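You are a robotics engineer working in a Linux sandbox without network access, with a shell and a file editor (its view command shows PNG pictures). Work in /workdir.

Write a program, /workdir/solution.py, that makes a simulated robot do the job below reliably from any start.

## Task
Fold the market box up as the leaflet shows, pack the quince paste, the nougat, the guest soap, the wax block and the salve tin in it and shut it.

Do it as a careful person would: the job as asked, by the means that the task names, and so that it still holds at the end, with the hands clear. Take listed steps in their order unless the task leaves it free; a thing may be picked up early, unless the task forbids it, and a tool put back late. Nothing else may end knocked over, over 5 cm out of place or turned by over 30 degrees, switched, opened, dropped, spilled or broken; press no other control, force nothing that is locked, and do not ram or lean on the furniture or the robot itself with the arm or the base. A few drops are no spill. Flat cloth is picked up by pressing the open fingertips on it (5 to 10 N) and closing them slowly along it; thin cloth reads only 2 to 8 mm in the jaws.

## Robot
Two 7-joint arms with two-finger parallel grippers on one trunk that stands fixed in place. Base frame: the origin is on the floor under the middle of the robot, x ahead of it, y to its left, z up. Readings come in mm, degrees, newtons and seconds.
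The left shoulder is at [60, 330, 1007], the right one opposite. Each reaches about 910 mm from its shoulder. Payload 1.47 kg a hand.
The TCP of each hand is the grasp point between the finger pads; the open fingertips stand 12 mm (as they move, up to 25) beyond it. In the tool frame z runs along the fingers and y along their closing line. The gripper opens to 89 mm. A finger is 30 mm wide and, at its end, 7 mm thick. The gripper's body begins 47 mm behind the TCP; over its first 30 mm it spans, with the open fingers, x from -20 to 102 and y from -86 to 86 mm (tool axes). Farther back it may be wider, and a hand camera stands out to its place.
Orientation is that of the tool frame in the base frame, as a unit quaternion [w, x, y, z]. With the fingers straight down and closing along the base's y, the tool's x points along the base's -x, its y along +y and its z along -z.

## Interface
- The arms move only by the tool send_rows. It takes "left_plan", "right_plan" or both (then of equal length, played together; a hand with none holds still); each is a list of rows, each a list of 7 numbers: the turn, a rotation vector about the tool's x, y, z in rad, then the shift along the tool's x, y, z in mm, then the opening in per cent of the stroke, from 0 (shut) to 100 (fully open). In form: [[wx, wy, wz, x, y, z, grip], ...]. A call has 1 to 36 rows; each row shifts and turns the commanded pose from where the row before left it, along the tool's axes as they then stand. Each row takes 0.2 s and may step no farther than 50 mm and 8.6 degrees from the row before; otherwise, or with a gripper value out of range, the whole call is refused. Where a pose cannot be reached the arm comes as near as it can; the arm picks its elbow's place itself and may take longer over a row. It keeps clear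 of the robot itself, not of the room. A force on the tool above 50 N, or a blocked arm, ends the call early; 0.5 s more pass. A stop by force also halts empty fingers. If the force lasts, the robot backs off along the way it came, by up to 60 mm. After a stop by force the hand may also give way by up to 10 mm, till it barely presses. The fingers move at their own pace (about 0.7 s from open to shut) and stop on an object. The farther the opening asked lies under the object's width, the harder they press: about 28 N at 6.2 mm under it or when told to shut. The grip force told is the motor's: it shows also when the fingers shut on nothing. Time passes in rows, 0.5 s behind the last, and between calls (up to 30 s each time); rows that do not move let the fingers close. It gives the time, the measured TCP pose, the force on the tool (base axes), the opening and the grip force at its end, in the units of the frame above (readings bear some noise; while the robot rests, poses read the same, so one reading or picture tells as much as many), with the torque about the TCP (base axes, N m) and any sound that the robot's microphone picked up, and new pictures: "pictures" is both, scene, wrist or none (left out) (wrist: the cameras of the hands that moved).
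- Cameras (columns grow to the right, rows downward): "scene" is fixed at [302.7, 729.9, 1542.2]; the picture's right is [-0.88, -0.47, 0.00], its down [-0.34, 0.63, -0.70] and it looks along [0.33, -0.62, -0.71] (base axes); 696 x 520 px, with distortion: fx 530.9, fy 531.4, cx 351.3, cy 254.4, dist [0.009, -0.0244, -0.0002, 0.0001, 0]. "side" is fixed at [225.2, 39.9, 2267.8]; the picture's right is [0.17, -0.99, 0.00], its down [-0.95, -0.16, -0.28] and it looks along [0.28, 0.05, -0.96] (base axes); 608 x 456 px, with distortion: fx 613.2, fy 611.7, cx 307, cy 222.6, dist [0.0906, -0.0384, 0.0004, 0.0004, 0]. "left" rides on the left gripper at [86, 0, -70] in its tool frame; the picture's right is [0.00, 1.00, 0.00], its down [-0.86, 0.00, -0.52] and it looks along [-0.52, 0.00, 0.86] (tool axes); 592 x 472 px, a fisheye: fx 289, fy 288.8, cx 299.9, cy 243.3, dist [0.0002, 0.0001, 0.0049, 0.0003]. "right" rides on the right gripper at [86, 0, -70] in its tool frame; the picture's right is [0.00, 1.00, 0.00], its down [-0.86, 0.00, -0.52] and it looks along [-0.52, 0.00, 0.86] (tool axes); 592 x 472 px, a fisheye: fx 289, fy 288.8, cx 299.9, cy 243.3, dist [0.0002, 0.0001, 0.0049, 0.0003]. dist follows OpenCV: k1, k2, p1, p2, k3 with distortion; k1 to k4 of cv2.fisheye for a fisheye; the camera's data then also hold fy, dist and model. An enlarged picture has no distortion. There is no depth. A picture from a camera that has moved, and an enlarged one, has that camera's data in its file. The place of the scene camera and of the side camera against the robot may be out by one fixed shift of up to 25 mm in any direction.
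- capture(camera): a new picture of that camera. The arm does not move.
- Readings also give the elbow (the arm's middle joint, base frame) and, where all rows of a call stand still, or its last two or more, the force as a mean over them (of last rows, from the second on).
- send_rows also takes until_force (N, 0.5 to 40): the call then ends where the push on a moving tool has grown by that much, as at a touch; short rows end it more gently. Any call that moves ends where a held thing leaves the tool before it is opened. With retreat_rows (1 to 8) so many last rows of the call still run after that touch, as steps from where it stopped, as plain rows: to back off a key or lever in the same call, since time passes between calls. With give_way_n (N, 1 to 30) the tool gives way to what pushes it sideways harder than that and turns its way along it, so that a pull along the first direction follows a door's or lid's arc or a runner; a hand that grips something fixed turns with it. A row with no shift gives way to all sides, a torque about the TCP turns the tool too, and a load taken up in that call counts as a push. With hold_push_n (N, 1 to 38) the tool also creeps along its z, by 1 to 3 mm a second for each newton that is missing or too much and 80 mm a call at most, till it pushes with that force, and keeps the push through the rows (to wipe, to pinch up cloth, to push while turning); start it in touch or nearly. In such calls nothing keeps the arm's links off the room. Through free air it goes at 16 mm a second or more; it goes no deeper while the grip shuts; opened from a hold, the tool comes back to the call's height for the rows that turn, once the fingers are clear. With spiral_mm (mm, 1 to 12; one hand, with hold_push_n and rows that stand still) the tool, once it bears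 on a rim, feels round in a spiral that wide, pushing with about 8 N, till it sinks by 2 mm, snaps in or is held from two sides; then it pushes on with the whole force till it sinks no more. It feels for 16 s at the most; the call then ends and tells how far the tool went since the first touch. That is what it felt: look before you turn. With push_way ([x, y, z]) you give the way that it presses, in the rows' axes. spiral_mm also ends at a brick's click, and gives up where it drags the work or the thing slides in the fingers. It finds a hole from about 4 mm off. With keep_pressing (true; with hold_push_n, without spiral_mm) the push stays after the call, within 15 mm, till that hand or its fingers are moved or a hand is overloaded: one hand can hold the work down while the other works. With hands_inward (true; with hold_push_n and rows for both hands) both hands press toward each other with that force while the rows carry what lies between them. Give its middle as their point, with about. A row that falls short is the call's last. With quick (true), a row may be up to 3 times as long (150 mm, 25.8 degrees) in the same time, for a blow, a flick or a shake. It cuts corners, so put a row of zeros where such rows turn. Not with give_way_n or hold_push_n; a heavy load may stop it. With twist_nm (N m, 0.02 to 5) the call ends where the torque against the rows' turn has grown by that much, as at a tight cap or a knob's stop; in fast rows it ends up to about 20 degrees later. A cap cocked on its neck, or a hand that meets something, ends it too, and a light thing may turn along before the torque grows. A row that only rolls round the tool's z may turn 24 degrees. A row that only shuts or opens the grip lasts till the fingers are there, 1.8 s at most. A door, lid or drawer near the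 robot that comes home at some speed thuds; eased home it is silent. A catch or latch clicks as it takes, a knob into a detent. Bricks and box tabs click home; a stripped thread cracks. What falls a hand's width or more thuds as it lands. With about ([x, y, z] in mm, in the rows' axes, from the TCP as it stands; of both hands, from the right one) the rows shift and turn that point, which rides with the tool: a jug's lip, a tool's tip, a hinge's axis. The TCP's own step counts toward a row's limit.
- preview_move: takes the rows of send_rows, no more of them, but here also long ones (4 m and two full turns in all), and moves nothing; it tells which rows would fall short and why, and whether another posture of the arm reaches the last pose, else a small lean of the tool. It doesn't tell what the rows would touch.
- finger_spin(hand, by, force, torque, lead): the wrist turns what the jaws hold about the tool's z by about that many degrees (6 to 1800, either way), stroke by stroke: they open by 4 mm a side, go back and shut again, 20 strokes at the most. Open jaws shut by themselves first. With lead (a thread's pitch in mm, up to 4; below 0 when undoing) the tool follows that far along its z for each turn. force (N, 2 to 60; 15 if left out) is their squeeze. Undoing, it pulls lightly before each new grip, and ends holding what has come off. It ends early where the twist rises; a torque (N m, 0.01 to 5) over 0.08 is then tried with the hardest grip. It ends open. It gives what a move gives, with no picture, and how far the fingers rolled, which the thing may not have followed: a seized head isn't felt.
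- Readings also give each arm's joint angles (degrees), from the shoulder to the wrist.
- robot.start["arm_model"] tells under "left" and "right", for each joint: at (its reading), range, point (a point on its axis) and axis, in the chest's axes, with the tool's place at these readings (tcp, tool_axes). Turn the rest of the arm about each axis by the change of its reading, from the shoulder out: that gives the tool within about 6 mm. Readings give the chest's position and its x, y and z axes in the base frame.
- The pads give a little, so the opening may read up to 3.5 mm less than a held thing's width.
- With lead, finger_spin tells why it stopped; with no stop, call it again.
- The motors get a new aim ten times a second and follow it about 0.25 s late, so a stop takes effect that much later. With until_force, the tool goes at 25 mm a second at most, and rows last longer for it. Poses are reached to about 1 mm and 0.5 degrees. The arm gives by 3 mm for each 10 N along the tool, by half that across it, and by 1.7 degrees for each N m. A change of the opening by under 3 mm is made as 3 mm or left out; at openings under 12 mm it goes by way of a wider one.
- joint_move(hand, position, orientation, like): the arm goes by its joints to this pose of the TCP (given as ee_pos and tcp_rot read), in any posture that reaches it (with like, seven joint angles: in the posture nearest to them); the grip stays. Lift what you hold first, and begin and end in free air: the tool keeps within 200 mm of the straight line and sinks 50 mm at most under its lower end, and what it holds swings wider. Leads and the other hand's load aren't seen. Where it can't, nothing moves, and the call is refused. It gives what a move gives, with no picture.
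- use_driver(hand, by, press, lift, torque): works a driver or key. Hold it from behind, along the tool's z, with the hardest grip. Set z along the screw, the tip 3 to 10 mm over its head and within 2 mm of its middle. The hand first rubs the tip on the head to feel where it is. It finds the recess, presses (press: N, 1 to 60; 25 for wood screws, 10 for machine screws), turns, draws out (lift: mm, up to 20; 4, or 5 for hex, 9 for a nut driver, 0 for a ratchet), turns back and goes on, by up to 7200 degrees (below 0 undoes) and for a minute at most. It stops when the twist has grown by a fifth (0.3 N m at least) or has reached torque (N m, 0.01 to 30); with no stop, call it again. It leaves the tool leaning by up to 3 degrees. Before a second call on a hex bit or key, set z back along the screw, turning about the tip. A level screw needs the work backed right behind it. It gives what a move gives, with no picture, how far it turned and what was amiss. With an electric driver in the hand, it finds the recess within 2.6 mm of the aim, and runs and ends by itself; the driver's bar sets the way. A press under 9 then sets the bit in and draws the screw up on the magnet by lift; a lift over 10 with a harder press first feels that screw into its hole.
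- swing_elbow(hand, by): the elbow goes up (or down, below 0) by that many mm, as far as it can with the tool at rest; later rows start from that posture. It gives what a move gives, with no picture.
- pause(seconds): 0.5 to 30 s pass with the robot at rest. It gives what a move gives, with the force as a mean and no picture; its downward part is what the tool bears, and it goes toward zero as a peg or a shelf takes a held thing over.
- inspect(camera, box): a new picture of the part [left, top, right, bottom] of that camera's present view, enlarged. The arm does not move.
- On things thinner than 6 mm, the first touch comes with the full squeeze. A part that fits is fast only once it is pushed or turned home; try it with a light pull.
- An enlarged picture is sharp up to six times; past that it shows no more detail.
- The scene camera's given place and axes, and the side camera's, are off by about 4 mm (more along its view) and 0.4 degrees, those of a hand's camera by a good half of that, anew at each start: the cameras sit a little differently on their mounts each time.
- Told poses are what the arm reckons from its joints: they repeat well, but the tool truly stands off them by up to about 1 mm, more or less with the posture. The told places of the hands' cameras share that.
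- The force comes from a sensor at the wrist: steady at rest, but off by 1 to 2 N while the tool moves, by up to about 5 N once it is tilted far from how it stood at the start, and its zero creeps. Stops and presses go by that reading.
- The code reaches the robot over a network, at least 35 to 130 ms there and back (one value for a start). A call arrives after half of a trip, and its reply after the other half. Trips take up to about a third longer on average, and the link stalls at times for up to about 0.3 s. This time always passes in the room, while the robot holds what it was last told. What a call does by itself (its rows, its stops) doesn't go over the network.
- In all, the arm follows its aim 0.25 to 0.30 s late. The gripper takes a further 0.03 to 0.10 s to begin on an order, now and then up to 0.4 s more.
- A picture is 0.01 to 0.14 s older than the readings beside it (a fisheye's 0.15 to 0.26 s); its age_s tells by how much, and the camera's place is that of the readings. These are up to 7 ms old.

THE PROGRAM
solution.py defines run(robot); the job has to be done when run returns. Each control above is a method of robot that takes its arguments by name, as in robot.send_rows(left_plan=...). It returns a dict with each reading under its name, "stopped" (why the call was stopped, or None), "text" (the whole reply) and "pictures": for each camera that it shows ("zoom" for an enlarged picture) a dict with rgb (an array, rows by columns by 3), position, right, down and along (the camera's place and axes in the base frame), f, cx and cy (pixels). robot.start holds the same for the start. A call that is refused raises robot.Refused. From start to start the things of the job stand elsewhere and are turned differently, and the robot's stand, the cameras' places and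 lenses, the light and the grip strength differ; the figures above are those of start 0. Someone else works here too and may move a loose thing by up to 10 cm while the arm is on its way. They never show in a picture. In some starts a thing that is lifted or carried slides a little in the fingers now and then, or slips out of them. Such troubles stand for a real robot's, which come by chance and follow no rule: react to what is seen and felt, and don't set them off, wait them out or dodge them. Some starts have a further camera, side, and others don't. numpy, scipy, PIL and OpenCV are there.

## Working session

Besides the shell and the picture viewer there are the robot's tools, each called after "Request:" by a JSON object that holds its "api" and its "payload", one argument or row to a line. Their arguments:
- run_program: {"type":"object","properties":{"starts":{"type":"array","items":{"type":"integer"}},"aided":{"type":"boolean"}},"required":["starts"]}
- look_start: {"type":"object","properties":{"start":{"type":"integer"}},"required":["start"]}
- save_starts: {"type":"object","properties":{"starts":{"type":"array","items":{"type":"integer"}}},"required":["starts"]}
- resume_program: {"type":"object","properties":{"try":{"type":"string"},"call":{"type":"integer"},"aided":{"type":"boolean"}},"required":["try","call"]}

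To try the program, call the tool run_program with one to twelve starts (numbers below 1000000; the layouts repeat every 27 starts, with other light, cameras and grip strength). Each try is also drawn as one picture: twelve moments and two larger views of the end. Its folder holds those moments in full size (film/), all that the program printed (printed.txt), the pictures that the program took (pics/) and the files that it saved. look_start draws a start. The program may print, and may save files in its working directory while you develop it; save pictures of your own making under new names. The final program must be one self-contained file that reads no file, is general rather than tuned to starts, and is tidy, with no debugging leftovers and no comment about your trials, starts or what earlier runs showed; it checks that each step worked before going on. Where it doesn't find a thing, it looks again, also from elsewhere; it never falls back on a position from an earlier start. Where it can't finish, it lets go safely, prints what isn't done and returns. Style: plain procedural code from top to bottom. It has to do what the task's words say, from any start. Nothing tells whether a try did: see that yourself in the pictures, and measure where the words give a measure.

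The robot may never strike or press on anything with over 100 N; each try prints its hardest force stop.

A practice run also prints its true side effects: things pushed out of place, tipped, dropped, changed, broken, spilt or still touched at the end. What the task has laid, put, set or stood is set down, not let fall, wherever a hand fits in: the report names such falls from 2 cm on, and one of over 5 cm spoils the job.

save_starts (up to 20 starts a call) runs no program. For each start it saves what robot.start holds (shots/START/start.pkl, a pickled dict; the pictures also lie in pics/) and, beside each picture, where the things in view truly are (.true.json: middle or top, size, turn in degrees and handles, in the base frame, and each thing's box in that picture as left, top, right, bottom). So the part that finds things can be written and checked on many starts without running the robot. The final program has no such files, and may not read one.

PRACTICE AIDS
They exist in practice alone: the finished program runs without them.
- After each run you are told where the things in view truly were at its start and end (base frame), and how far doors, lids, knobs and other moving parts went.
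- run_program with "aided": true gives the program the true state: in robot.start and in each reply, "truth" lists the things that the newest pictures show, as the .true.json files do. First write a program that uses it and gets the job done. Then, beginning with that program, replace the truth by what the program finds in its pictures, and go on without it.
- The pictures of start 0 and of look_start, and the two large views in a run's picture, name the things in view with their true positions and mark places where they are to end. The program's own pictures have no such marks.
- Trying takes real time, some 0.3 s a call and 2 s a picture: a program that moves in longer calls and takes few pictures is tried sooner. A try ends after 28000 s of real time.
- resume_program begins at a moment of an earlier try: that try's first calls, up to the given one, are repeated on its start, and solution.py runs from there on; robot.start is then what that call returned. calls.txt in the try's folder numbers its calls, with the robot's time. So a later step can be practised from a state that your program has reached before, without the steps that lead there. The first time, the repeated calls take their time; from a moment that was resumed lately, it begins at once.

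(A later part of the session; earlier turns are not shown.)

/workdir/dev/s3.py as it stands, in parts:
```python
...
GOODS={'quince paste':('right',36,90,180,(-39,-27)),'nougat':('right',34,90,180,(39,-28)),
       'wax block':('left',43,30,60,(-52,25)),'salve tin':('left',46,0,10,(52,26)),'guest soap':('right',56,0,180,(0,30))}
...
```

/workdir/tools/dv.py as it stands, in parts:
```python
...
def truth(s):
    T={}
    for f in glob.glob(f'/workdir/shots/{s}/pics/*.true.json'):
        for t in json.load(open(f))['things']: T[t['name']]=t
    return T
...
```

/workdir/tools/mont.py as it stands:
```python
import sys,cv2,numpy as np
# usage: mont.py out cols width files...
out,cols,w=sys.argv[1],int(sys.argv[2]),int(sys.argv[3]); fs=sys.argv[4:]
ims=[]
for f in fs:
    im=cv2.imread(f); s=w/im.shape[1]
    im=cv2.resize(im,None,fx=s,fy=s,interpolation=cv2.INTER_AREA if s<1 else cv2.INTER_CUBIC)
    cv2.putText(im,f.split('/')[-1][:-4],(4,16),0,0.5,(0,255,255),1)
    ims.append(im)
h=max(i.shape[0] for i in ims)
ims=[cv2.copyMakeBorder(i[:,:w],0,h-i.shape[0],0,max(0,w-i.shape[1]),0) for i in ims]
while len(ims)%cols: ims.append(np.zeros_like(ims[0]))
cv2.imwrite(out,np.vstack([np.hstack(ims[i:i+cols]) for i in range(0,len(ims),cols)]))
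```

```bash
cd /workdir; cat dev/lib2.py; cat dev/s1.py
```

```text
import numpy as np, cv2, time, pickle, re
from scipy.spatial.transform import Rotation as Rot

S={}
HANDS=('left','right')
def unit(v):
    v=np.asarray(v,float); return v/np.linalg.norm(v)
def rot(ax,a):
    return Rot.from_rotvec(unit(ax)*np.radians(a)).as_matrix()
def rx(a): return rot([1,0,0],a)
def ry(a): return rot([0,1,0],a)
def rz(a): return rot([0,0,1],a)
def sind(a): return np.sin(np.radians(a))
def cosd(a): return np.cos(np.radians(a))
def vec(*a): return np.array(a,float)
def pose(h):
    r=S['r']; q=r[h+'_tcp_rot']
    return np.array(r[h+'_ee_pos'],float),Rot.from_quat([q[1],q[2],q[3],q[0]]).as_matrix()
def frame(z,x):
    z=unit(z); x=np.asarray(x,float); x=unit(x-z*(x@z))
    return np.column_stack([x,np.cross(z,x),z])
def down(a):
    return frame([0,0,-1],[cosd(a),sind(a),0])
def lean(toward,a):
    return rot([-sind(toward),cosd(toward),0],a)
def tipz(gap):
    return float(np.interp(gap,[0,11,22,33,44,55,66.7,78,88.8],[24.9,25.6,25.8,25.3,24.2,22.4,20,16.7,12.5]))
FROM='035_'
STATES=[]
def init(robot):
    S['robot']=robot; S['r']=dict(robot.start); S['n']=0
    S['gap']={h:88.8 for h in HANDS}
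    S['aim']={}; S['T']={}; S['c']=np.zeros(3); S['B']=np.eye(3)
    note(robot.start)
    if robot.start['t']>0.5:
        import glob
        best=None; t=robot.start['t']
        for f in sorted(glob.glob('/workdir/runs/*/states.pkl')):
            if any(k in f for k in FROM.split()):
                for st in pickle.load(open(f,'rb')):
                    if best is None or abs(st['r']['t']-t)<=abs(best['r']['t']-t): best=st
        S.update(best); print('resumed at',S['n'],round(best['r']['t']-t,2)); note(robot.start)
    else:
        S['cams']={k:{a:b for a,b in c.items() if a!='rgb'}|{'shape':c['rgb'].shape} for k,c in robot.start['pictures'].items()}
    S['t0']=time.time()
def save():
    import copy
    st={k:v for k,v in S.items() if k!='robot'}; st['r']={k:v for k,v in S['r'].items() if k not in ('pictures','text','truth')}
    STATES.append(copy.deepcopy(st)); pickle.dump(STATES,open('states.pkl','wb'))
def done():
    save(); print('wall %.0f sim %.0f'%(time.time()-S['t0'],S['r']['t']))
def note(r):
    S['r'].update(r)
    for t in r.get('truth') or []:
        S['T'][t['name'].replace('market box ','')]=dict(t,t=r.get('t',S['r']['t']))
    return r
def call(name,**kw):
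    if S['n']: save()
    S['n']+=1
    return note(getattr(S['robot'],name)(**kw))
def boxtruth():
    b=S['T']['market box']; S['c']=np.array([b['centre'][0],b['centre'][1],740.]); S['B']=rz(b['yaw'])
def W(p): return S['c']+S['B']@np.asarray(p,float)
def L(p): return S['B'].T@(np.asarray(p,float)-S['c'])
def tip(p,R,gap=0):
    Rw=S['B']@R
    return (W(p)-Rw[:,2]*tipz(gap),Rw,gap)
def world(p,R,gap=0):
    return (np.asarray(p,float)-R[:,2]*tipz(gap),R,gap)
def touch(P,n,R,gap=0):
    d=-R.T@np.asarray(n,float)
    s=np.array([11.5*np.tanh(8*d[0]),(gap/2+6.5)*np.tanh(8*d[1]),-4.])+4*vec(d[0],0,d[2])/max(np.hypot(d[0],d[2]),.3)
    return tip(np.asarray(P,float)-R@s,R,gap)
def low(R,gap=0):
    return 11.5*abs(R[2,0])+4*(np.hypot(R[2,0],R[2,2])-abs(R[2,2]))+(gap/2+6.5)*abs(R[2,1])
def nrows(a,b,step,ang):
    w=Rot.from_matrix(a[1].T@b[1]).magnitude()
    return int(max(1,np.ceil(np.linalg.norm(b[0]-a[0])/step-1e-6),np.ceil(np.degrees(w)/ang-1e-6)))
def seg(a,b,n):
    w=Rot.from_matrix(a[1].T@b[1]).as_rotvec(); R=a[1]; rows=[]
    for i in range(n):
        rows.append([float(v) for v in (*(w/n),*(R.T@(b[0]-a[0])/n),np.clip(b[2]/0.888,0,100))]); R=R@Rot.from_rotvec(w/n).as_matrix()
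    return rows
def between(a,b,n):
    w=Rot.from_matrix(a[1].T@b[1]).as_rotvec()
    return [(a[0]+(b[0]-a[0])*s,a[1]@Rot.from_rotvec(w*s).as_matrix(),b[2]) for s in np.arange(1,n+1)/n]
def go(left=None,right=None,step=45,ang=8.4,rest=0,quiet=False,tag='',cont=False,**kw):
    P={h:(w if isinstance(w,list) else [w]) for h,w in (('left',left),('right',right)) if w is not None}
    while True:
        cur={h:S['aim'][h] if cont and h in S['aim'] else (*pose(h),S['gap'][h]) for h in P}; way={h:[cur[h]] for h in P}
        for i in range(max(len(w) for w in P.values())):
            nx={h:w[min(i,len(w)-1)] for h,w in P.items()}
            n=max(nrows(cur[h],nx[h],step,ang) for h in P)
            for h in P: way[h]+=between(cur[h],nx[h],n)
            cur=nx
        for h in P: way[h]+=[cur[h]]*rest
        N=len(way[h])-1; n=min(N,36)
        r=call('send_rows',**{h+'_plan':[seg(a,b,1)[0] for a,b in zip(way[h][:n],way[h][1:])] for h in P},**kw)
        for h in P: S['gap'][h]=way[h][n][2]; S['aim'][h]=way[h][n]
        if r['stopped']:
            for h in P: S['aim'].pop(h)
            if 'left the tool' not in r['stopped']: break
            n=int(re.search(r'row (\d+)',r['text']).group(1)); print('    (again from row %d)'%n)
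            if n==N: n-=1
        elif n==N or 'out of reach' in r['text']: break
        P={h:way[h][n+1:] for h in P}; rest=0; cont=True
    if not quiet: show(r,list(P),tag,cur)
    extra=[l for l in r['text'].split('\n') if not l.startswith(('t:','left_','right_','chest','left joints','right joints'))]
    if extra and not (r['stopped'] and 'as much as was asked' in r['stopped'] and len(extra)==1): print('    >>',' | '.join(extra)[:300])
    if 'passed its limit' in r['text'] or 'out of reach' in r['text'] and not S.get('lenient'): raise Halt()
    return r
class Halt(Exception): pass
def prev(h,ws):
    cur=(*pose(h),S['gap'][h]); rows=[]
    for w in ws: rows+=seg(cur,w,1); cur=w
    S['n']+=1; t=S['robot'].preview_move(**{h+'_plan':rows})['text']
    return 'body' if 'body' in t else 'short' if 'short' in t else 'ok'
def run(robot):
    init(robot)
    try: main()
    except Halt: print('HALT'); look(); 
    done()
def show(r,hs,tag='',cur=None):
    s='#%d %.0fs %s'%(S['n'],r['t'],tag)
    for h in hs:
        pm,Rm=pose(h); g=r[h+'_finger_gap']
        s+=' %s %s F%s g%.1f'%(h[0].upper(),np.round(L(pm+Rm[:,2]*tipz(g)),1).tolist(),np.round(S['B'].T@r[h+'_force'],1).tolist(),g)
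        if r[h+'_joint angles'][5]<12: s+=' J6=%.0f'%r[h+'_joint angles'][5]
        if cur is not None and np.linalg.norm(pm-cur[h][0])>2 and not r['stopped']: s+=' err%s'%np.round(S['B'].T@(pm-cur[h][0]),1).tolist()
    print(s.replace(', ',','),'STOP' if r['stopped'] else '')
def here(h,d=(0,0,0),gap=None):
    p,R=pose(h)
    return (p+S['B']@np.asarray(d,float),R,S['gap'][h] if gap is None else gap)
def project(c,P):
    P=np.asarray(P,float)-np.array(c['position'])
    x,y,z=P@np.array(c['right']),P@np.array(c['down']),P@np.array(c['along'])
    m=c.get('model'); k=c.get('dist')
    if m=='fisheye':
        r=np.hypot(x,y)+1e-9; t=np.arctan2(r,z); td=t*(1+k[0]*t**2+k[1]*t**4+k[2]*t**6+k[3]*t**8); u,v=x/r*td,y/r*td
    else:
        u,v=x/z,y/z
        if m=='radial':
            r2=u*u+v*v; s=1+k[0]*r2+k[1]*r2**2+k[4]*r2**3
            u,v=u*s+2*k[2]*u*v+k[3]*(r2+2*u*u),v*s+k[2]*(r2+2*v*v)+2*k[3]*u*v
    return np.stack([c['cx']+c['f']*u,c['cy']+c.get('fy',c['f'])*v],-1)
def angles():
    t=S['r']['t']; T=S['T']; b=T['market box']
    print('    box',b['centre'],b['yaw'],'tilt',b['tilt'],' '.join('%s=%.0f'%(''.join(w[0] for w in n.split()),v['now']) for n,v in T.items() if 'now' in v and v['t']>=t-0.3 and abs(v['now'])>0.5))
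def zoom(cam,P,rad):
    c=S['cams'][cam]
    u=project(c,P); w=rad*c['f']/((np.asarray(P)-c['position'])@c['along'])
    H,W=c['shape'][:2]
    r=call('inspect',camera=cam,box=[int(max(0,u[0]-w)),int(max(0,u[1]-.75*w)),int(min(W,u[0]+w)),int(min(H,u[1]+.75*w))])
    if r.get('truth'): angles()
    return r
def cap(cam):
    r=call('capture',camera=cam)
    if r.get('truth'): angles()
    return r
def split(h,p,R,near=0):
    z=R[:,2]; ax=np.cross([0,0,-1],z); s=np.linalg.norm(ax)
    w=ax/s*np.arctan2(s,-z[2]) if s>1e-9 else np.zeros(3)
    x=Rot.from_rotvec(-w).apply(R[:,0]); yaw=np.degrees(np.arctan2(x[1],x[0]))
    wr=p-247*z; sh=np.array([60,330 if h=='left' else -330])
    out=np.degrees(np.arctan2(wr[1]-sh[1],wr[0]-sh[0]))
    return w,out+near+(yaw-out-near+180)%360-180
def swing(h,w,a=None,step=45,ang=7.5):
    first=a is None
    a=(*pose(h),S['gap'][h]) if first else a
    t0,y0=split(h,a[0],a[1],S['r'][h+'_joint angles'][6]*(1 if h=='left' else -1) if first else 0); t1,y1=split(h,w[0],w[1])
    n=int(max(1,np.ceil(np.linalg.norm(w[0]-a[0])/step),np.ceil(np.hypot(abs(y1-y0),np.degrees(np.linalg.norm(t1-t0)))/ang)))
    return [(a[0]+(w[0]-a[0])*s,Rot.from_rotvec(t0+(t1-t0)*s).as_matrix()@down(y0+(y1-y0)*s),w[2]) for s in np.arange(1,n+1)/n]
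def fly(left=None,right=None,fast=2.,**kw):
    P={}
    for h,ws in (('left',left),('right',right)):
        if ws is None: continue
        P[h]=[]
        for w in (ws if isinstance(ws,list) else [ws]):
            P[h]+=swing(h,w,P[h][-1] if P[h] else None,45*fast,7.5*fast)
    if fast>1: kw['quick']=True
    return go(**P,step=49*fast,ang=8.5*fast,**kw)
def downward(h): return [float(v) for v in pose(h)[1].T@[0,0,-1]]
def hold(h,p,R,f,gap=0):
    z=low(R,gap)+1.8
    go(**{h:tip([p[0],p[1],z+3],R,gap)},quiet=True)
    return go(**{h:here(h)},rest=2,hold_push_n=f,keep_pressing=True,push_way=downward(h),tag='hold')

def finger(P,toward,R,gap):
    # the middle of the tip of the finger that lies toward the given side is at P
    y=R[:,1]*np.sign(R[:,1]@np.asarray(toward,float))
    return tip(np.asarray(P,float)-y*(gap/2+3.3),R,gap)
def look(P=(0,0,20),rad=150,cam='scene'): return zoom(cam,W(P),rad)
def lift(h,z):
    p,R=pose(h)
    return (p+[0,0,max(5,740+z-(p+R[:,2]*25)[2])],R,S['gap'][h])
def cage(path):
    boxtruth(); c0=S['c'].copy(); a0=S['T']['market box']['yaw']
    pts={'left':vec(-122.5,132.5,0),'right':vec(101,-137,0)}; off={'left':vec(-12,5,0),'right':vec(8,-8,0)}
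    def at(h,c,a,z,o=0): return world(c+rz(a)@(pts[h]+o*off[h])+[0,0,z],down(a))
    fly(**{h:at(h,c0,a0,50,1) for h in HANDS})
    go(**{h:at(h,c0,a0,5,1) for h in HANDS})
    z={}
    for h in HANDS:
        go(**{h:at(h,c0,a0,-5,1)},step=3,until_force=3)
        z[h]=pose(h)[0][2]-at(h,c0,a0,0)[0][2]-1.5
    way={h:[at(h,c0,a0,z[h])] for h in HANDS}
    q=np.array([[c0[0],c0[1],a0]]+path)
    for i in range(len(q)-1):
        for s in np.linspace(0,1,9)[1:]:
            p=q[i]+(q[i+1]-q[i])*s
            for h in HANDS: way[h].append(at(h,vec(p[0],p[1],740),p[2],z[h]))
    go(**way,step=25,ang=5,rest=1)
    go(**{h:[at(h,vec(p[0],p[1],740),p[2],z[h]+1,.4),at(h,vec(p[0],p[1],740),p[2],70,.4)] for h in HANDS})
    cap('scene'); boxtruth()
def side_up(sg,top=144,flat=0):
    h,o=('left','right') if sg<0 else ('right','left')
    out=90-90*sg
    RH=lean(180-out,15)@down(180-out)
    def R_(a): return lean(out,np.interp(a,[60,150],[35,5]))@down(np.interp(a,[40,110],[180-out,90]))
    def corner(x,z): return tip(vec(sg*x,-52,z)-R_(0)[:,0]*14,R_(0))
    def arc(a,r=36):
        u=vec(sg*cosd(a),0,sind(a)); n=vec(sg*sind(a),0,-cosd(a))
        return touch(vec(sg*86.3,np.interp(a,[50,110],[-52,5]),1)+r*u+n,n,R_(a))
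    if sg<0:
        fly(**{o:[lift(o,90),tip([-sg*25,25,80],RH)],h:[lift(h,100),corner(175,80)]})
        hold(o,[-sg*25,25],RH,20)
    else:
        fly(**{h:[lift(h,100),corner(175,80)]})
    go(**{h:[corner(150,-27),corner(121,-27),corner(121,-10),corner(121,10)]+[arc(a) for a in range(40,top,12)]+[arc(top)]},step=30,rest=1,tag='side')
    if flat:
        go(**{h:tip([sg*46,5,22],down(90))},cont=True)
        go(**{h:tip([sg*46,5,-8],down(90))},step=5,until_force=flat,tag='flat')
        look()
        go(**{h:tip([sg*48,5,22],down(90))})
    go(**{h:[arc(a) for a in (top-20,top-40,110)]+[tip([sg*115,0,80],R_(150))]},cont=True)
    look(); boxtruth()
def ear_in(sg,e):
    h='left' if sg<0 else 'right'
    R=down(90)
    def at(x,y,z=16,gap=62): return finger(vec(sg*x,e*y,z),(-sg,0,0),R,gap)
    def shut(gap,z=16): return tip([sg*(87.5-gap/2),e*36,z],R,gap)
    go(**{h:[at(135,102,70),at(135,102),at(95,106),at(66,100),at(53,80),at(50,55)]+[shut(g) for g in (36,26,18,12)]},rest=1,tag='ear')
    go(**{h:[shut(24),shut(24,70)]},quiet=True)
    if e>0: look(); boxtruth()


def brace(y=25,f=30):
    R=down(90); gap=45
    def at(x,z): return finger(vec(x-3.3,y,z+1.8),(-1,0,0),R,gap)
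    go(left=[at(-112,72),at(-112,30),at(-98,22),at(-87,4)],step=25,tag='brace')
    go(left=here('left'),rest=3,hold_push_n=f,keep_pressing=True,push_way=downward('left'),tag='hold')
    look((0,0,30))
def scoop(a,dx=0):
    r=np.interp(a,[10,75],[50,92]); R=lean(-90,np.interp(a,[40,88],[0,12]))@lean(0,45)@down(0)
    u=vec(0,-cosd(a),sind(a)); n=unit(np.cross(R[:,2],u)); d=abs(R.T@n)
    E=vec(83+dx,-70.7,0.9)+r*u
    return tip(E+22*R[:,2]-n*(1+max(15.5*d[0]+6.5*d[1],8*d[0]+13.5*d[1])),R),R
def reach(R,n):
    d=R.T@n
    return 11.5*abs(d[0])+3.3*abs(d[1])+4*(np.hypot(d[0],d[2])-d[2])
def roll(b):
    psi=np.interp(b,[0,40,60,75,95,145],[20,2,12,24,35,90]); c=vec(cosd(psi),-sind(psi),0); t=min(b,90)
    n=vec(0,cosd(b),-sind(b)); out=np.interp(b,[0,38,60,110,140],[30,20,-2.5,-2,0])
    r=np.interp(b,[100,150],[36,46])
    P=vec(np.interp(b,[40,70,95,145],[42,34,34,52]),-70.7+5.7*sind(t)+r*sind(b),51.3+5.7*cosd(t)+r*cosd(b))
    l=20
    for i in range(3):
        R=lean(-psi,l)@down(90-psi); C=P-n*(.9+reach(R,n)); K=vec(86.3,-71.3,0)-C
        D=K@c-max(0,K@[sind(psi),cosd(psi),0]-15.5)/np.tan(np.radians(psi))*(b>60)+out
        l=np.clip(np.degrees(np.arctan2(C[2]-34,D)),0,35)
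    return finger(C,-c,R,np.clip(D/cosd(l)-3.3,8,88))
def front():
    up=lambda a,dx=0: scoop(a,dx)[0]
    go(right=[up(a) for a in (40,50,60,70,80,87)]+[roll(-6)],step=30,tag='up',cont=True)
    look((0,-40,30))
    for a,b in ((0,60),(60,82.5),(82.5,105),(105,150)):
        go(right=[roll(x) for x in np.arange(a+7.5,b+1,7.5)],step=30,tag='roll %d'%b,cont=True)
        look((0,-40,30))
    R=down(0)
    def at(g,z): return tip([48,-71.8+g/2,z],R,g)
    go(right=[at(25,9),at(22,9),at(19,10),at(16,11.5),at(13,13)],cont=True,tag='close')
    look((0,-40,30))
    go(right=tip([48,-67.8,14],R,0),rest=2,cont=True,tag='squeeze')
    look((0,-40,30))
    go(right=tip([48,-67.8,14],R,30),rest=1,cont=True)
    go(right=tip([48,-67.8,90],R,30),cont=True)
    look((0,-40,30))
```

```bash
cd /workdir; cat dev/s2.py; cat dev/s3.py; cat dev/m.py
```

```text
def prism(E,u,R,side,depth=22,floor=2.5):
    n=unit(np.cross(R[:,2],u)); n*=np.sign(n@side); d=abs(R.T@n)
    P=E+depth*R[:,2]-n*(1+max(15.5*d[0]+6.5*d[1],8*d[0]+13.5*d[1]))
    return tip(P+R[:,2]*max(0,floor+low(R)-P[2])/R[2,2],R)
def seat():
    R=lean(-45,12)@down(0)
    go(right=[tip([40,-68,80],R,0),tip([30,-68,62],R,0)],rest=1)
    r=go(right=tip([30,-68,44],R,0),step=4,until_force=15,tag='seat')
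    go(right=tip([50,-75,90],R,0))
def lid_edge(a,dx=0):
    R=lean(0,42)@down(180); u=vec(0,cosd(a),sind(a))
    return prism(vec(125+dx,70.7,0.9)+125*u,u,R,vec(0,-sind(a),cosd(a)),18)
def back_up():
    Rp=down(-90)
    go(left=[here('left',(-3,0,8)),lift('left',65)])
    fly(left=tip([-86.3,0,65],Rp,30),right=[lift('right',120),tip([190,190,70],lean(0,42)@down(180))])
    go(left=tip([-86.3,0,24],Rp,30))
    go(left=tip([-86.3,0,24],Rp,0),rest=3,tag='pinch')
    go(left=tip([-86.3,0,64],Rp,0),tag='lift')
    look((0,100,30),220)
    go(right=[lid_edge(14,45),lid_edge(14)],step=30)
    go(left=tip([-86.3,0,23],Rp,0),tag='down',step=20)
    look((0,100,30),220)
    go(right=[lid_edge(a) for a in range(20,98,11)],step=30,tag='back')
    look((0,100,30),220)
    go(right=[lid_edge(a) for a in (80,65,50,35,20)],step=35)
    look((0,100,30),220)
def on_lid(a,sg,r=135):
    R=lean(90+90*sg,18)@down(90+90*sg); u=vec(0,cosd(a),sind(a)); n=vec(0,-sind(a),cosd(a))
    return touch(vec(-15*sg,70.7,0.9)+r*u+n,n,R)
def press_lid(h,sg,a0,r=135):
    go(**{h:[on_lid(a,sg,r) for a in np.linspace(a0,0,int(a0/8)+2)]},step=20,tag='lid down')
    go(**{h:here(h)},rest=3,hold_push_n=22,keep_pressing=True,push_way=downward(h),tag='hold')
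def flap_fork(a,f,gap,x=54):
    v=vec(0,cosd(a+f),sind(a+f))
    return tip(vec(x,70.7+183*cosd(a),0.9+183*sind(a))+22*v,frame([-1,0,0],v),gap)
def flap_in():
    go(right=here('right',(45,0,30)))
    go(right=flap_fork(30,0,50,150),tag='side on')
    print(S['r']['right_joint angles'])
    go(right=[flap_fork(30,0,50),flap_fork(34,0,20),flap_fork(38,0,5)],rest=2,tag='fork')
    look((0,150,60),220)
    go(right=[flap_fork(38,f,5) for f in range(8,100,8)],tag='twist')
    print(S['r']['right_joint angles'])
    look((0,150,60),220)
    go(right=[flap_fork(34,70,20),flap_fork(30,50,40),flap_fork(30,50,40,150)],tag='out')
    look((0,150,60),220)
def on_tray(a,sg):
    R=lean(90+90*sg,18)@down(90+90*sg); u=vec(0,-cosd(a),sind(a)); n=vec(0,sind(a),cosd(a))
    return touch(vec(-15*sg,70.7,0.9)+65*u+n,n,R)
def wing_in(sg):
    h,o=('left','right') if sg<0 else ('right','left')
    out=90-90*sg
    def R_(a): return lean(out,np.interp(a,[60,150],[40,8]))@down(np.interp(a,[50,120],[180-out,90]))
    def arc(a,r=33):
        u=vec(sg*cosd(a),0,sind(a)); n=vec(sg*sind(a),0,-cosd(a))
        return touch(vec(sg*82,195,1)+r*u+n,n,R_(a))
    if sg>0:
        go(left=here('left',gap=40),right=tip([165,185,45],R_(0)),rest=1)
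        fly(left=[lift('left',110),on_lid(50,1)])
    else:
        go(left=[here('left',(0,0,40)),tip([-165,185,75],R_(0))])
        go(right=[lift('right',110),tip([15,30,110],on_tray(0,sg)[1].T@on_tray(0,sg)[1]@lean(0,18)@down(0))]+[on_tray(a,sg) for a in (40,30,20,10,2)],tag='tray')
    go(**{h:[tip([sg*155,195,12],R_(0)),tip([sg*108,195,12],R_(0))]},tag='under')
    look((0,150,30),220)
    if sg<0: go(right=[here('right',(0,0,75)),on_lid(50,sg)])
    press_lid(o,sg,40)
    look((0,150,30),220)
    go(**{h:[arc(a) for a in range(50,171,12)]},step=30,tag='wing')
    go(**{h:here(h,(0,0,-20))},step=4,until_force=15,tag='flat')
    look((0,150,30),220)
    go(**{h:[arc(a) for a in (160,140,120,100)]+[tip([sg*110,195,80],R_(150))]})
    look((0,150,30),220)
def tray_down():
    go(left=[lift('left',120),tip([-200,100,120],down(90))])
    go(right=[lift('right',110),tip([15,30,110],lean(0,18)@down(0))]+[on_tray(a,-1) for a in (40,30,20,10,2)],tag='tray')
    go(right=here('right',(0,0,80)))
    look((0,100,30),220); boxtruth()
def carry(x,y,yaw):
    R=down(0); c0=S['c'].copy(); a0=np.degrees(np.arctan2(S['B'][1,0],S['B'][0,0]))
    fly(right=tip([0,-67.8,75],R,36),left=(vec(430,380,1000),down(0),0))
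    go(right=tip([0,-67.8,24],R,36))
    go(right=tip([0,-67.8,24],R,0),rest=3,tag='pinch')
    way=[]
    for s in np.linspace(0,1,9)[1:]:
        S['c']=c0+(vec(x,y,740)-c0)*s; S['B']=rz(a0+(yaw-a0)*s)
        way.append(tip([0,-67.8,24.5],R,0))
    go(right=way,tag='carry'); print(S['r']['right_joint angles'])
    go(right=tip([0,-67.8,24.5],R,30),rest=1)
    go(right=tip([0,-67.8,90],R,30))
    look((0,100,30),220)
def behind(y,z,l,gap=0):
    return finger(vec(0,y,z),(0,-1,1),lean(90,l)@down(0),gap)
def over(th,s,clear=0):
    up=vec(70.7,51.3)+s*vec(-cosd(th),sind(th))+2.5*vec(sind(th),cosd(th))
    d=vec(74.5+clear,25)-up
    return behind(*up,np.degrees(np.arctan2(-d[1],d[0])),np.linalg.norm(d)-6.6)
def flank(y,z,l):
    R=lean(-90,l)@down(-90)
    return tip(vec(0,y,z)+R[:,0]*15.5,R,40)
def both():
    r=look((0,0,50),200,'side')
    T=S['T']; print('     ',{n:(np.round(L(T[n]['pivot'])[1:]).tolist(),np.round(L(T[n]['centre'])[1:]).tolist()) for n in ('lid','lid flap') if n in T})
def shut():
    fly(right=[flank(-95,90,35)],left=[behind(290,150,60)])
    go(right=[flank(-85,40,35),flank(-72,40,35)],left=[behind(270,75,60),behind(210,62,60)],tag='under')
    def arc(th,s,l,gap): return behind(*(vec(70.7,51.3)+s*vec(-cosd(th),sind(th))+3*vec(sind(th),cosd(th))),l,gap)
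    go(left=[behind(70.7+160*cosd(a)+3,160*sind(a),np.interp(a,[30,88],[60,52])) for a in range(30,89,8)]+[behind(76,120,52),behind(72,80,52),arc(75,28,50,0),arc(65,28,48,0),arc(55,30,46,10)],tag='55')
    both()
    go(left=[arc(47,37,46,30),over(40,45,8),over(34,50,6),over(28,55,5)],tag='28')
    both()
    go(left=[over(22,60,5)],tag='22')
    both()
    go(right=[flank(-80,38,35)],tag='off')
    both()
    call('pause',seconds=2)
    both()
    go(right=[flank(-100,38,35),flank(-110,75,8)],tag='ready')
    both()
    go(left=[over(22,60,0)],right=[flank(-88,75,8),flank(-82,68,8),flank(-70,61,6),flank(-58,58,4)],step=10,tag='flap')
    both()
    go(left=[over(17,60),over(12,60),over(9,60)],right=[flank(-58,57,4),flank(-58,56,4),flank(-60,56,4)],step=5,tag='13')
    both()
    go(right=[flank(-75,58,10),flank(-110,80,20)])
    go(left=[over(4,60),over(0,60),over(-3,60)],step=5,tag='0')
    both()
    go(left=[here('left',(0,15,25)),here('left',(0,60,80))])
    both(); look((0,0,50),200)
GOODS={'quince paste':('right',36,90,180,(-39,-27)),'nougat':('right',34,90,180,(39,-28)),
       'wax block':('left',43,30,60,(-52,25)),'salve tin':('left',46,0,10,(52,26)),'guest soap':('right',56,0,180,(0,30))}
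def outward(h,p): return np.degrees(np.arctan2(p[1]-(330 if h=='left' else -330),p[0]-60))
def pack(name):
    h,w,off,sym,slot=GOODS[name]; t=S['T'][name]; p=vec(*t['centre'][:2],740)
    o=outward(h,p); a=t['yaw']+off+90; a=o+(a-o+sym/2)%sym-sym/2
    R=down(a); g=min(88,w+26)
    fly(**{h:[lift(h,110),world(p+[0,0,110],R,g)]}); cap(h)
    go(**{h:world(p+[0,0,7],R,g)})
    go(**{h:world(p+[0,0,7],R,w)},quiet=True)
    go(**{h:here(h,gap=0)},rest=2,tag='grip')
    z=pose(h)[0][2]-740
    by=np.degrees(np.arctan2(S['B'][1,0],S['B'][0,0])); o=outward(h,W([*slot,0]))
    Rp=down(o+(by-o+90)%180-90)
    def at(dz,g=0): return (W([*slot,z+1.8+dz]),Rp,g)
    fly(**{h:[here(h,(0,0,70)),at(68)]},fast=1,rest=2,tag='over'); cap(h)
    go(**{h:at(26)})
    go(**{h:at(-3)},step=5,until_force=3,tag='down')
    go(**{h:here(h,gap=w+5)},rest=1)
    go(**{h:here(h,(0,0,110))}); cap(h)
    t=S['T'][name]; print('   ',name,np.round(L(t['centre']),1),t['yaw'],t['tilt'])
def park(h): fly(**{h:[lift(h,150),(vec(430,330 if h=='left' else -330,1000),down(0),0)]})
def main():
    look((0,0,20),130,'side'); boxtruth(); carry(520,-20,0); boxtruth(); shut()
```

```bash
cd /workdir; ls runs; df -h . | tail -1; ls runs/037_start0; cat runs/*/printed.txt | grep -h '>>' | sed 's/[0-9.-]\+/N/g' | cut -c1-230 | sort | uniq -c | sort -rn | head -24; ls view | head -80 | tr '\n' ' '; cat tools/dv.py
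```

```text
003_start0
004_start0
005_start0
006_start0
007_start0
008_start0
009_start0
010_start0
011_start0
012_start0
013_start0
014_start0
015_start0
016_start0
016_start1
016_start7
017_start0
018_start0
019_start0
020_start11
021_start0
022_start0
023_start0
024_start0
025_start0
026_start0
027_start0
028_start0
029_start0
030_start0
031_start0
032_start0
033_start0
034_start0
035_start0
036_start0
037_start0
/dev/vda        252G  2.0G   80G   3% /
calls.txt
film
film.png
pics
printed.txt
solution.py
states.pkl
     11     >> stops so far: N, the hardest at N N
      8     >> left hand out of reach, approached as far as the arm can: row N (row N: joint N at its end (N is at the shoulder); short by N mm and N degrees)
      4     >> stopped in row N (left hand): the held thing left the tool; the commanded pose is now the measured one
      4     >> left hand out of reach, approached as far as the arm can: row N (row N: joint N, N at its end (N is at the shoulder); short by N mm and N degrees)
      3     >> stops so far: N, the hardest at N N | stopped in row N (right hand): the force on the tool passed its limit at N N (the readings are from after the stop); the commanded pose is now the measured one
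      3     >> stopped in row N (right hand): the held thing left the tool; the commanded pose is now the measured one
      2     >> left hand out of reach, approached as far as the arm can: row N (row N: the arm is stretched; short by N mm and N degrees)
      2     >> heard: click, click | stopped in row N (right hand): the force on the tool changed by as much as was asked; the commanded pose now lies on the row's line, as far along as the tool got
      1     >> stops so far: N, the hardest at N N | stopped in row N (right hand): the held thing left the tool; the commanded pose is now the measured one
      1     >> right hand out of reach, approached as far as the arm can: row N (row N: the arm would meet the robot's body; short by N mm and N degrees) | stops so far: N, the hardest at N N
      1     >> right hand out of reach, approached as far as the arm can: row N (row N: the arm would meet the robot's body; short by N mm and N degrees) | heard: thud | stops so far: N, the hardest at N N
      1     >> right hand out of reach, approached as far as the arm can: row N (row N: the arm would meet the other arm; short by N mm and N degrees)
      1     >> right hand out of reach, approached as far as the arm can: row N (row N: the arm is stretched; short by N mm and N degrees)
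      1     >> heard: thud
a.png m_left.png m_scene.png surveys.pkl import sys,pickle,json,glob,time,numpy as np,cv2
for f in sorted(glob.glob('/workdir/src/[a-e]_*.py')): exec(compile(open(f).read(),f,'exec'))
def truth(s):
    T={}
    for f in glob.glob(f'/workdir/shots/{s}/pics/*.true.json'):
        for t in json.load(open(f))['things']: T[t['name']]=t
    return T
def fresh():
    S.clear(); S.update({'table':740.,'table doubt':15,'mount':{h:np.zeros(6) for h in HANDS},'angles':{}})
def start(s):
    fresh(); st=pickle.load(open(f'/workdir/shots/{s}/start.pkl','rb')); S['reply']=st
    return [make_view(h,st) for h in HANDS],truth(s)
def draw(view,names=PANELS,k=2):
    im=cv2.resize(view['rgb'][:,:,::-1],None,fx=k,fy=k,interpolation=cv2.INTER_CUBIC)
    cs,_=cv2.findContours(cv2.resize(view['clear'],None,fx=k,fy=k),0,1); cv2.drawContours(im,cs,-1,(255,0,0),1)
    ch=model_edges(view,S['angles'],names)
    if ch:
        for u in project(view,place_edges(ch,S['angles'],S['box'],S['table'])[0]): cv2.circle(im,tuple(np.round(((u+.5)*k-.5)*8).astype(int)),8,(0,0,255),-1,16,3)
    return im
```

```bash
cd /workdir; grep -l "twist" runs/*/printed.txt; f=$(grep -l "twist" runs/*/printed.txt | tail -1); grep -A14 "side on" $f | cut -c1-220; echo; for k in 'ear' 'seat' ' back R' 'flat'; do f=$(grep -l "$k" runs/*/printed.txt | tail -1); echo "== $k $f"; grep -A3 "$k" $f | tail -9 | cut -c1-200; done
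```

```text
runs/032_start0/printed.txt
#71 111s side on R [150.3,249.0,103.2] F[0.0,-0.6,-0.1] g49.9 
[2.6, 60.6, -12.4, 79.2, 94.8, 99.8, -78.9]
#72 113s fork R [53.6,232.3,126.9] F[0.3,-0.5,-0.5] g4.4 
    box [425.0, 39.0, 744.0] -91.0 tilt 2 ls=92 lbe=88 lfe=90 fw=90 wt=84 iw=95 rlw=1
#74 116s twist R [54.0,199.3,130.1] F[0.8,-0.1,0.4] g4.4 
[47.2, 68.5, -57.6, 99.4, 136.2, 121.2, -174.5]
    box [425.0, 39.0, 741.0] -91.0 tilt 0 ls=90 lbe=88 lfe=90 fw=90 l=3 wt=84 iw=95 rlw=1 lf=92
#76 119s out R [150.1,232.6,113.4] F[0.0,-0.5,-0.3] g40.0 
    box [424.0, 38.0, 741.0] -91.0 tilt 0 ls=90 lbe=88 lfe=90 bw=31 fw=90 wt=84 iw=95 rfe=90 rlw=1
#78 121s  L [-86.0,-0.3,22.7] F[0.1,0.2,-0.2] g40.0 R [164.7,185.5,44.6] F[-0.1,-0.1,-0.3] g0.0 
#79 126s  L [-4.2,150.6,109.2] F[0.2,-0.3,0.2] g0.0 
#80 127s under R [108.4,194.5,12.2] F[0.2,0.1,-0.2] g0.0 
    box [424.0, 38.0, 741.0] -91.0 tilt 0 ls=90 lbe=88 bw=31 rs=89 rbe=90 rlw=1 lf=45
#82 129s lid down L [-2.2,207.8,11.9] F[0.6,-2.2,8.8] g0.0 err[0.7,1.9,6.2] 
#83 130s hold L [-2.1,209.0,5.5] F[-0.3,-3.9,16.3] g0.0 err[0.2,1.0,-6.4] 

== ear runs/033_start0/printed.txt
    >> heard: thud
[89.8, 60.3, -75.1, 111.5, 65.8, 67.5, -102.6]
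#111 180s  R [0.1,-68.5,24.0] F[0.1,-0.2,-0.3] g29.9 
#112 181s  R [-0.9,-68.3,90.3] F[0.2,-0.2,-0.4] g29.9 
== seat runs/030_start0/printed.txt
#54 88s seat R [30.0,-68.2,54.6] F[1.7,-0.7,3.7] g0.0 STOP
    >> heard: click, click | stopped in row 5 (right hand): the force on the tool changed by as much as was asked; the commanded pose now lies on the row's line, as far along as the tool got
#55 89s  R [50.3,-75.1,88.5] F[-0.0,0.1,0.1] g0.0 
    (again from row 4)
==  back R runs/031_start0/printed.txt
#66 104s back R [114.6,72.9,114.6] F[6.3,0.6,0.5] g0.0 err[3.7,1.8,1.1] 
    box [426.0, 40.0, 747.0] -91.0 tilt 4 ls=92 lbe=90 lfe=90 bw=87 fw=90 wt=84 iw=95 rlw=7
#68 107s  R [119.3,189.1,17.4] F[0.1,-0.1,-0.4] g0.0 err[-6.3,-3.1,-1.5] 
    box [425.0, 39.0, 744.0] -91.0 tilt 2 ls=92 lbe=88 lfe=90 bw=30 fw=90 wt=84 iw=95 rlw=1
== flat runs/032_start0/printed.txt
#86 136s flat R [50.5,195.7,6.4] F[1.9,0.7,1.8] g0.0 STOP
    box [438.0, 53.0, 773.0] -96.0 tilt 26 ls=90 lbe=88 llw=2 bw=26 rs=89 rbe=89 rlw=172 lf=44
#88 139s  R [109.6,194.6,79.5] F[0.2,0.0,-0.4] g0.0 
    box [438.0, 53.0, 773.0] -96.0 tilt 26 ls=90 lbe=88 llw=2 bw=26 rs=89 rbe=89 rlw=93 lf=44
--
#99 161s flat L [-49.8,195.4,6.6] F[-1.1,1.1,1.6] g0.0 STOP
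    box [438.0, 49.0, 773.0] -94.0 tilt 27 ls=90 lbe=88 llw=172 bw=27 rs=89 rbe=89 rlw=93 lf=44
#101 164s  L [-109.4,195.4,79.6] F[0.4,0.2,-0.1] g0.0 
    box [438.0, 49.0, 773.0] -94.0 tilt 27 ls=90 lbe=88 llw=92 bw=27 rs=89 rbe=89 rlw=93 lf=44
```

```bash
cd /workdir; cat runs/029_start0/printed.txt | cut -c1-190 | head -64; ls runs/003_start0/pics runs/004_start0/pics | head -30 | tr '\n' ' '; python3 - <<'E'
import pickle,json,glob,numpy as np
exec(open('tools/dv.py').read())
N=list(GOODS)
for s in range(27):
    T=truth(s); b=T.get('market box')
    P={n:np.array(T[n]['centre'][:2]) for n in N if n in T}
    d=min(np.linalg.norm(P[a]-P[c]) for a in P for c in P if a<c)
    print(s,b and (b['centre'][:2],b['yaw']),' '.join('%s%s'%(n[0],P[n].round().astype(int).tolist()) for n in P).replace(', ',','),round(d))
E
```

```text
resumed at 52 -0.1
#53 86s  R [9.7,-68.9,59.1] F[0.5,0.1,0.0] g0.0 
#54 88s seat R [10.1,-67.3,52.8] F[1.0,-0.5,2.2] g0.0 STOP
    >> heard: click, click | stopped in row 5 (right hand): the force on the tool changed by as much as was asked; the commanded pose now lies on the row's line, as far along as the tool got
t: 88.0
left_ee_pos: [454.3, 104.8, 763.2]
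left_tcp_rot: [-0.001, 1.0, 0.009, 0.002]
left_force: [-3.9, 5.1, 30.7]
left_still pressing with: 30
left_ft_torque: [0.58, 0.38, 0.02]
left_finger_gap: 46.7
left_gripper_force: 7.8
left_joint angles: [35.7, 18.3, -5.7, 132.2, 3.2, 29.6, 28.5]
left_elbow: [177.9, 251.9, 1269.0]
right_ee_pos: [358.6, 30.0, 817.7]
right_tcp_rot: [0.0, -0.699, 0.715, 0.001]
right_force: [-0.5, -1.0, 2.2]
right_ft_torque: [0.02, -0.01, 0.0]
right_finger_gap: 0.0
right_gripper_force: 22.8
right_joint angles: [66.1, 13.3, -16.0, 128.1, 6.0, 39.3, 137.2]
right_elbow: [119.9, -229.0, 1281.0]
right joints allow a turn about the tool's z of: [40.0, -360.0]
chest position: [-0.7, 0.0, 1007.0]
chest axes: [[1.0, 0.0, 0.0006], [0.0, 1.0, 0.0], [-0.0006, 0.0, 1.0]]
heard: click, click
stopped in row 5 (right hand): the force on the tool changed by as much as was asked; the commanded pose now lies on the row's line, as far along as the tool got
['stopped', 'text', 't', 'left_ee_pos', 'left_tcp_rot', 'left_force', 'left_still pressing with', 'left_ft_torque', 'left_finger_gap', 'left_gripper_force', 'left_joint angles', 'left_elbow'
    box [427.0, 39.0, 741.0] -91.0 tilt 0 ls=90 lbe=88 lfe=90 fw=90 wt=85 iw=94 rfe=90 rs=89
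#56 89s  R [11.3,-68.5,81.0] F[-0.0,0.4,-0.1] g0.0 err[1.3,-0.5,-9.0] 
    >> right hand out of reach, approached as far as the arm can: row 1 (row 1: the arm would meet the other arm; short by 8.0 mm and 0.0 degrees)
HALT
    box [427.0, 39.0, 741.0] -91.0 tilt 0 ls=90 lbe=88 lfe=90 fw=90 wt=85 iw=94 rfe=90 rs=89
wall 20 sim 89
runs/003_start0/pics: 000_left.json 000_left.png 000_right.json 000_right.png 000_scene.json 000_scene.png 000_side.json 000_side.png 001_zoom.json 001_zoom.png 002_zoom.json 002_zoom.png 003_zoom.json 003_zoom.png 004_zoom.json 004_zoom.png 005_zoom.json 005_zoom.png 006_zoom.json 006_zoom.png 007_zoom.json 007_zoom.png  runs/004_start0/pics: 000_left.json 000_left.png 000_right.json 000_right.png 000_scene.json 0 ([598.0, 13.0], -31.0) q[572,-224] n[752,-178] w[673,368] s[662,502] g[674,-334] 134
1 ([585.0, 69.0], -15.0) q[573,-157] n[709,-175] w[617,461] s[523,412] g[467,-119] 106
2 ([583.0, 140.0], 143.0) q[482,-309] n[602,-261] w[498,378] s[556,549] g[681,-291] 85
3 ([601.0, 20.0], 21.0) q[695,-334] n[876,-128] w[602,415] s[563,552] g[528,-212] 142
4 ([500.0, 12.0], -22.0) q[724,-295] n[466,-339] w[705,308] s[568,497] g[578,-221] 163
5 ([501.0, -54.0], 16.0) q[456,-297] n[710,-278] w[656,241] s[584,390] g[573,-356] 131
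6 ([656.0, 75.0], 27.0) q[580,-202] n[747,-216] w[583,445] s[841,452] g[660,-256] 96
7 ([547.0, -26.0], 3.0) q[521,-247] n[488,-377] w[562,324] s[573,409] g[788,-285] 86
8 ([675.0, 152.0], 41.0) q[539,-154] n[671,-293] w[555,451] s[670,522] g[830,-161] 135
9 ([629.0, 61.0], 12.0) q[844,-217] n[632,-215] w[677,453] s[782,305] g[762,-254] 90
10 ([639.0, -112.0], -3.0) q[496,-286] n[603,-422] w[639,272] s[524,319] g[598,-340] 82
11 ([490.0, -111.0], 12.0) q[719,-424] n[677,-297] w[499,371] s[502,265] g[630,-427] 89
12 ([653.0, 74.0], 31.0) q[563,-210] n[693,-190] w[899,391] s[586,478] g[697,-341] 132
13 ([608.0, 203.0], -160.0) q[596,-115] n[637,-267] w[732,422] s[575,580] g[739,-149] 147
14 ([589.0, 50.0], -12.0) q[669,-251] n[545,-330] w[784,370] s[639,387] g[769,-348] 139
15 ([636.0, 13.0], -9.0) q[613,-247] n[833,-278] w[539,431] s[747,363] g[782,-146] 142
16 ([594.0, -73.0], -24.0) q[839,-330] n[530,-299] w[535,409] s[719,276] g[677,-277] 149
17 ([629.0, 45.0], -3.0) q[658,-265] n[710,-386] w[700,416] s[849,282] g[869,-343] 132
18 ([638.0, -48.0], 23.0) q[481,-328] n[750,-278] w[494,294] s[769,340] g[584,-288] 110
19 ([621.0, -9.0], 26.0) q[510,-193] n[686,-346] w[625,350] s[791,230] g[569,-293] 116
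20 ([619.0, -78.0], 4.0) q[655,-290] n[726,-388] w[674,285] s[833,276] g[780,-294] 108
21 ([627.0, -2.0], 7.0) q[481,-327] n[467,-208] w[436,228] s[486,382] g[733,-286] 120
22 ([579.0, -10.0], -36.0) q[622,-434] n[560,-324] w[504,235] s[640,364] g[656,-347] 93
23 ([618.0, 95.0], 23.0) q[576,-149] n[509,-261] w[619,484] s[779,349] g[778,-129] 131
24 ([566.0, -119.0], 24.0) q[455,-293] n[531,-404] w[569,231] s[642,333] g[776,-381] 125
25 ([588.0, 154.0], -158.0) q[433,-95] n[447,-215] w[737,335] s[519,494] g[691,-235] 121
26 ([588.0, -37.0], -31.0) q[570,-400] n[561,-321] w[595,292] s[498,278] g[671,-306] 80
```

```bash
cd /workdir; python3 tools/mont.py view/a.png 4 330 runs/003_start0/pics/00[1-7]_zoom.png; ls runs/004_start0/pics | tr '\n' ' '
```

```text
000_left.json 000_left.png 000_right.json 000_right.png 000_scene.json 000_scene.png 000_side.json 000_side.png 006_left.json 006_left.png 007_zoom.json 007_zoom.png 009_left.json 009_left.png 010_zoom.json 010_zoom.png 012_left.json 012_left.png 013_zoom.json 013_zoom.png 016_zoom.json 016_zoom.png 020_left.json 020_left.png 021_zoom.json 021_zoom.png 024_zoom.json 024_zoom.png 027_zoom.json 027_zoom.png 029_zoom.json 029_zoom.png 
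```

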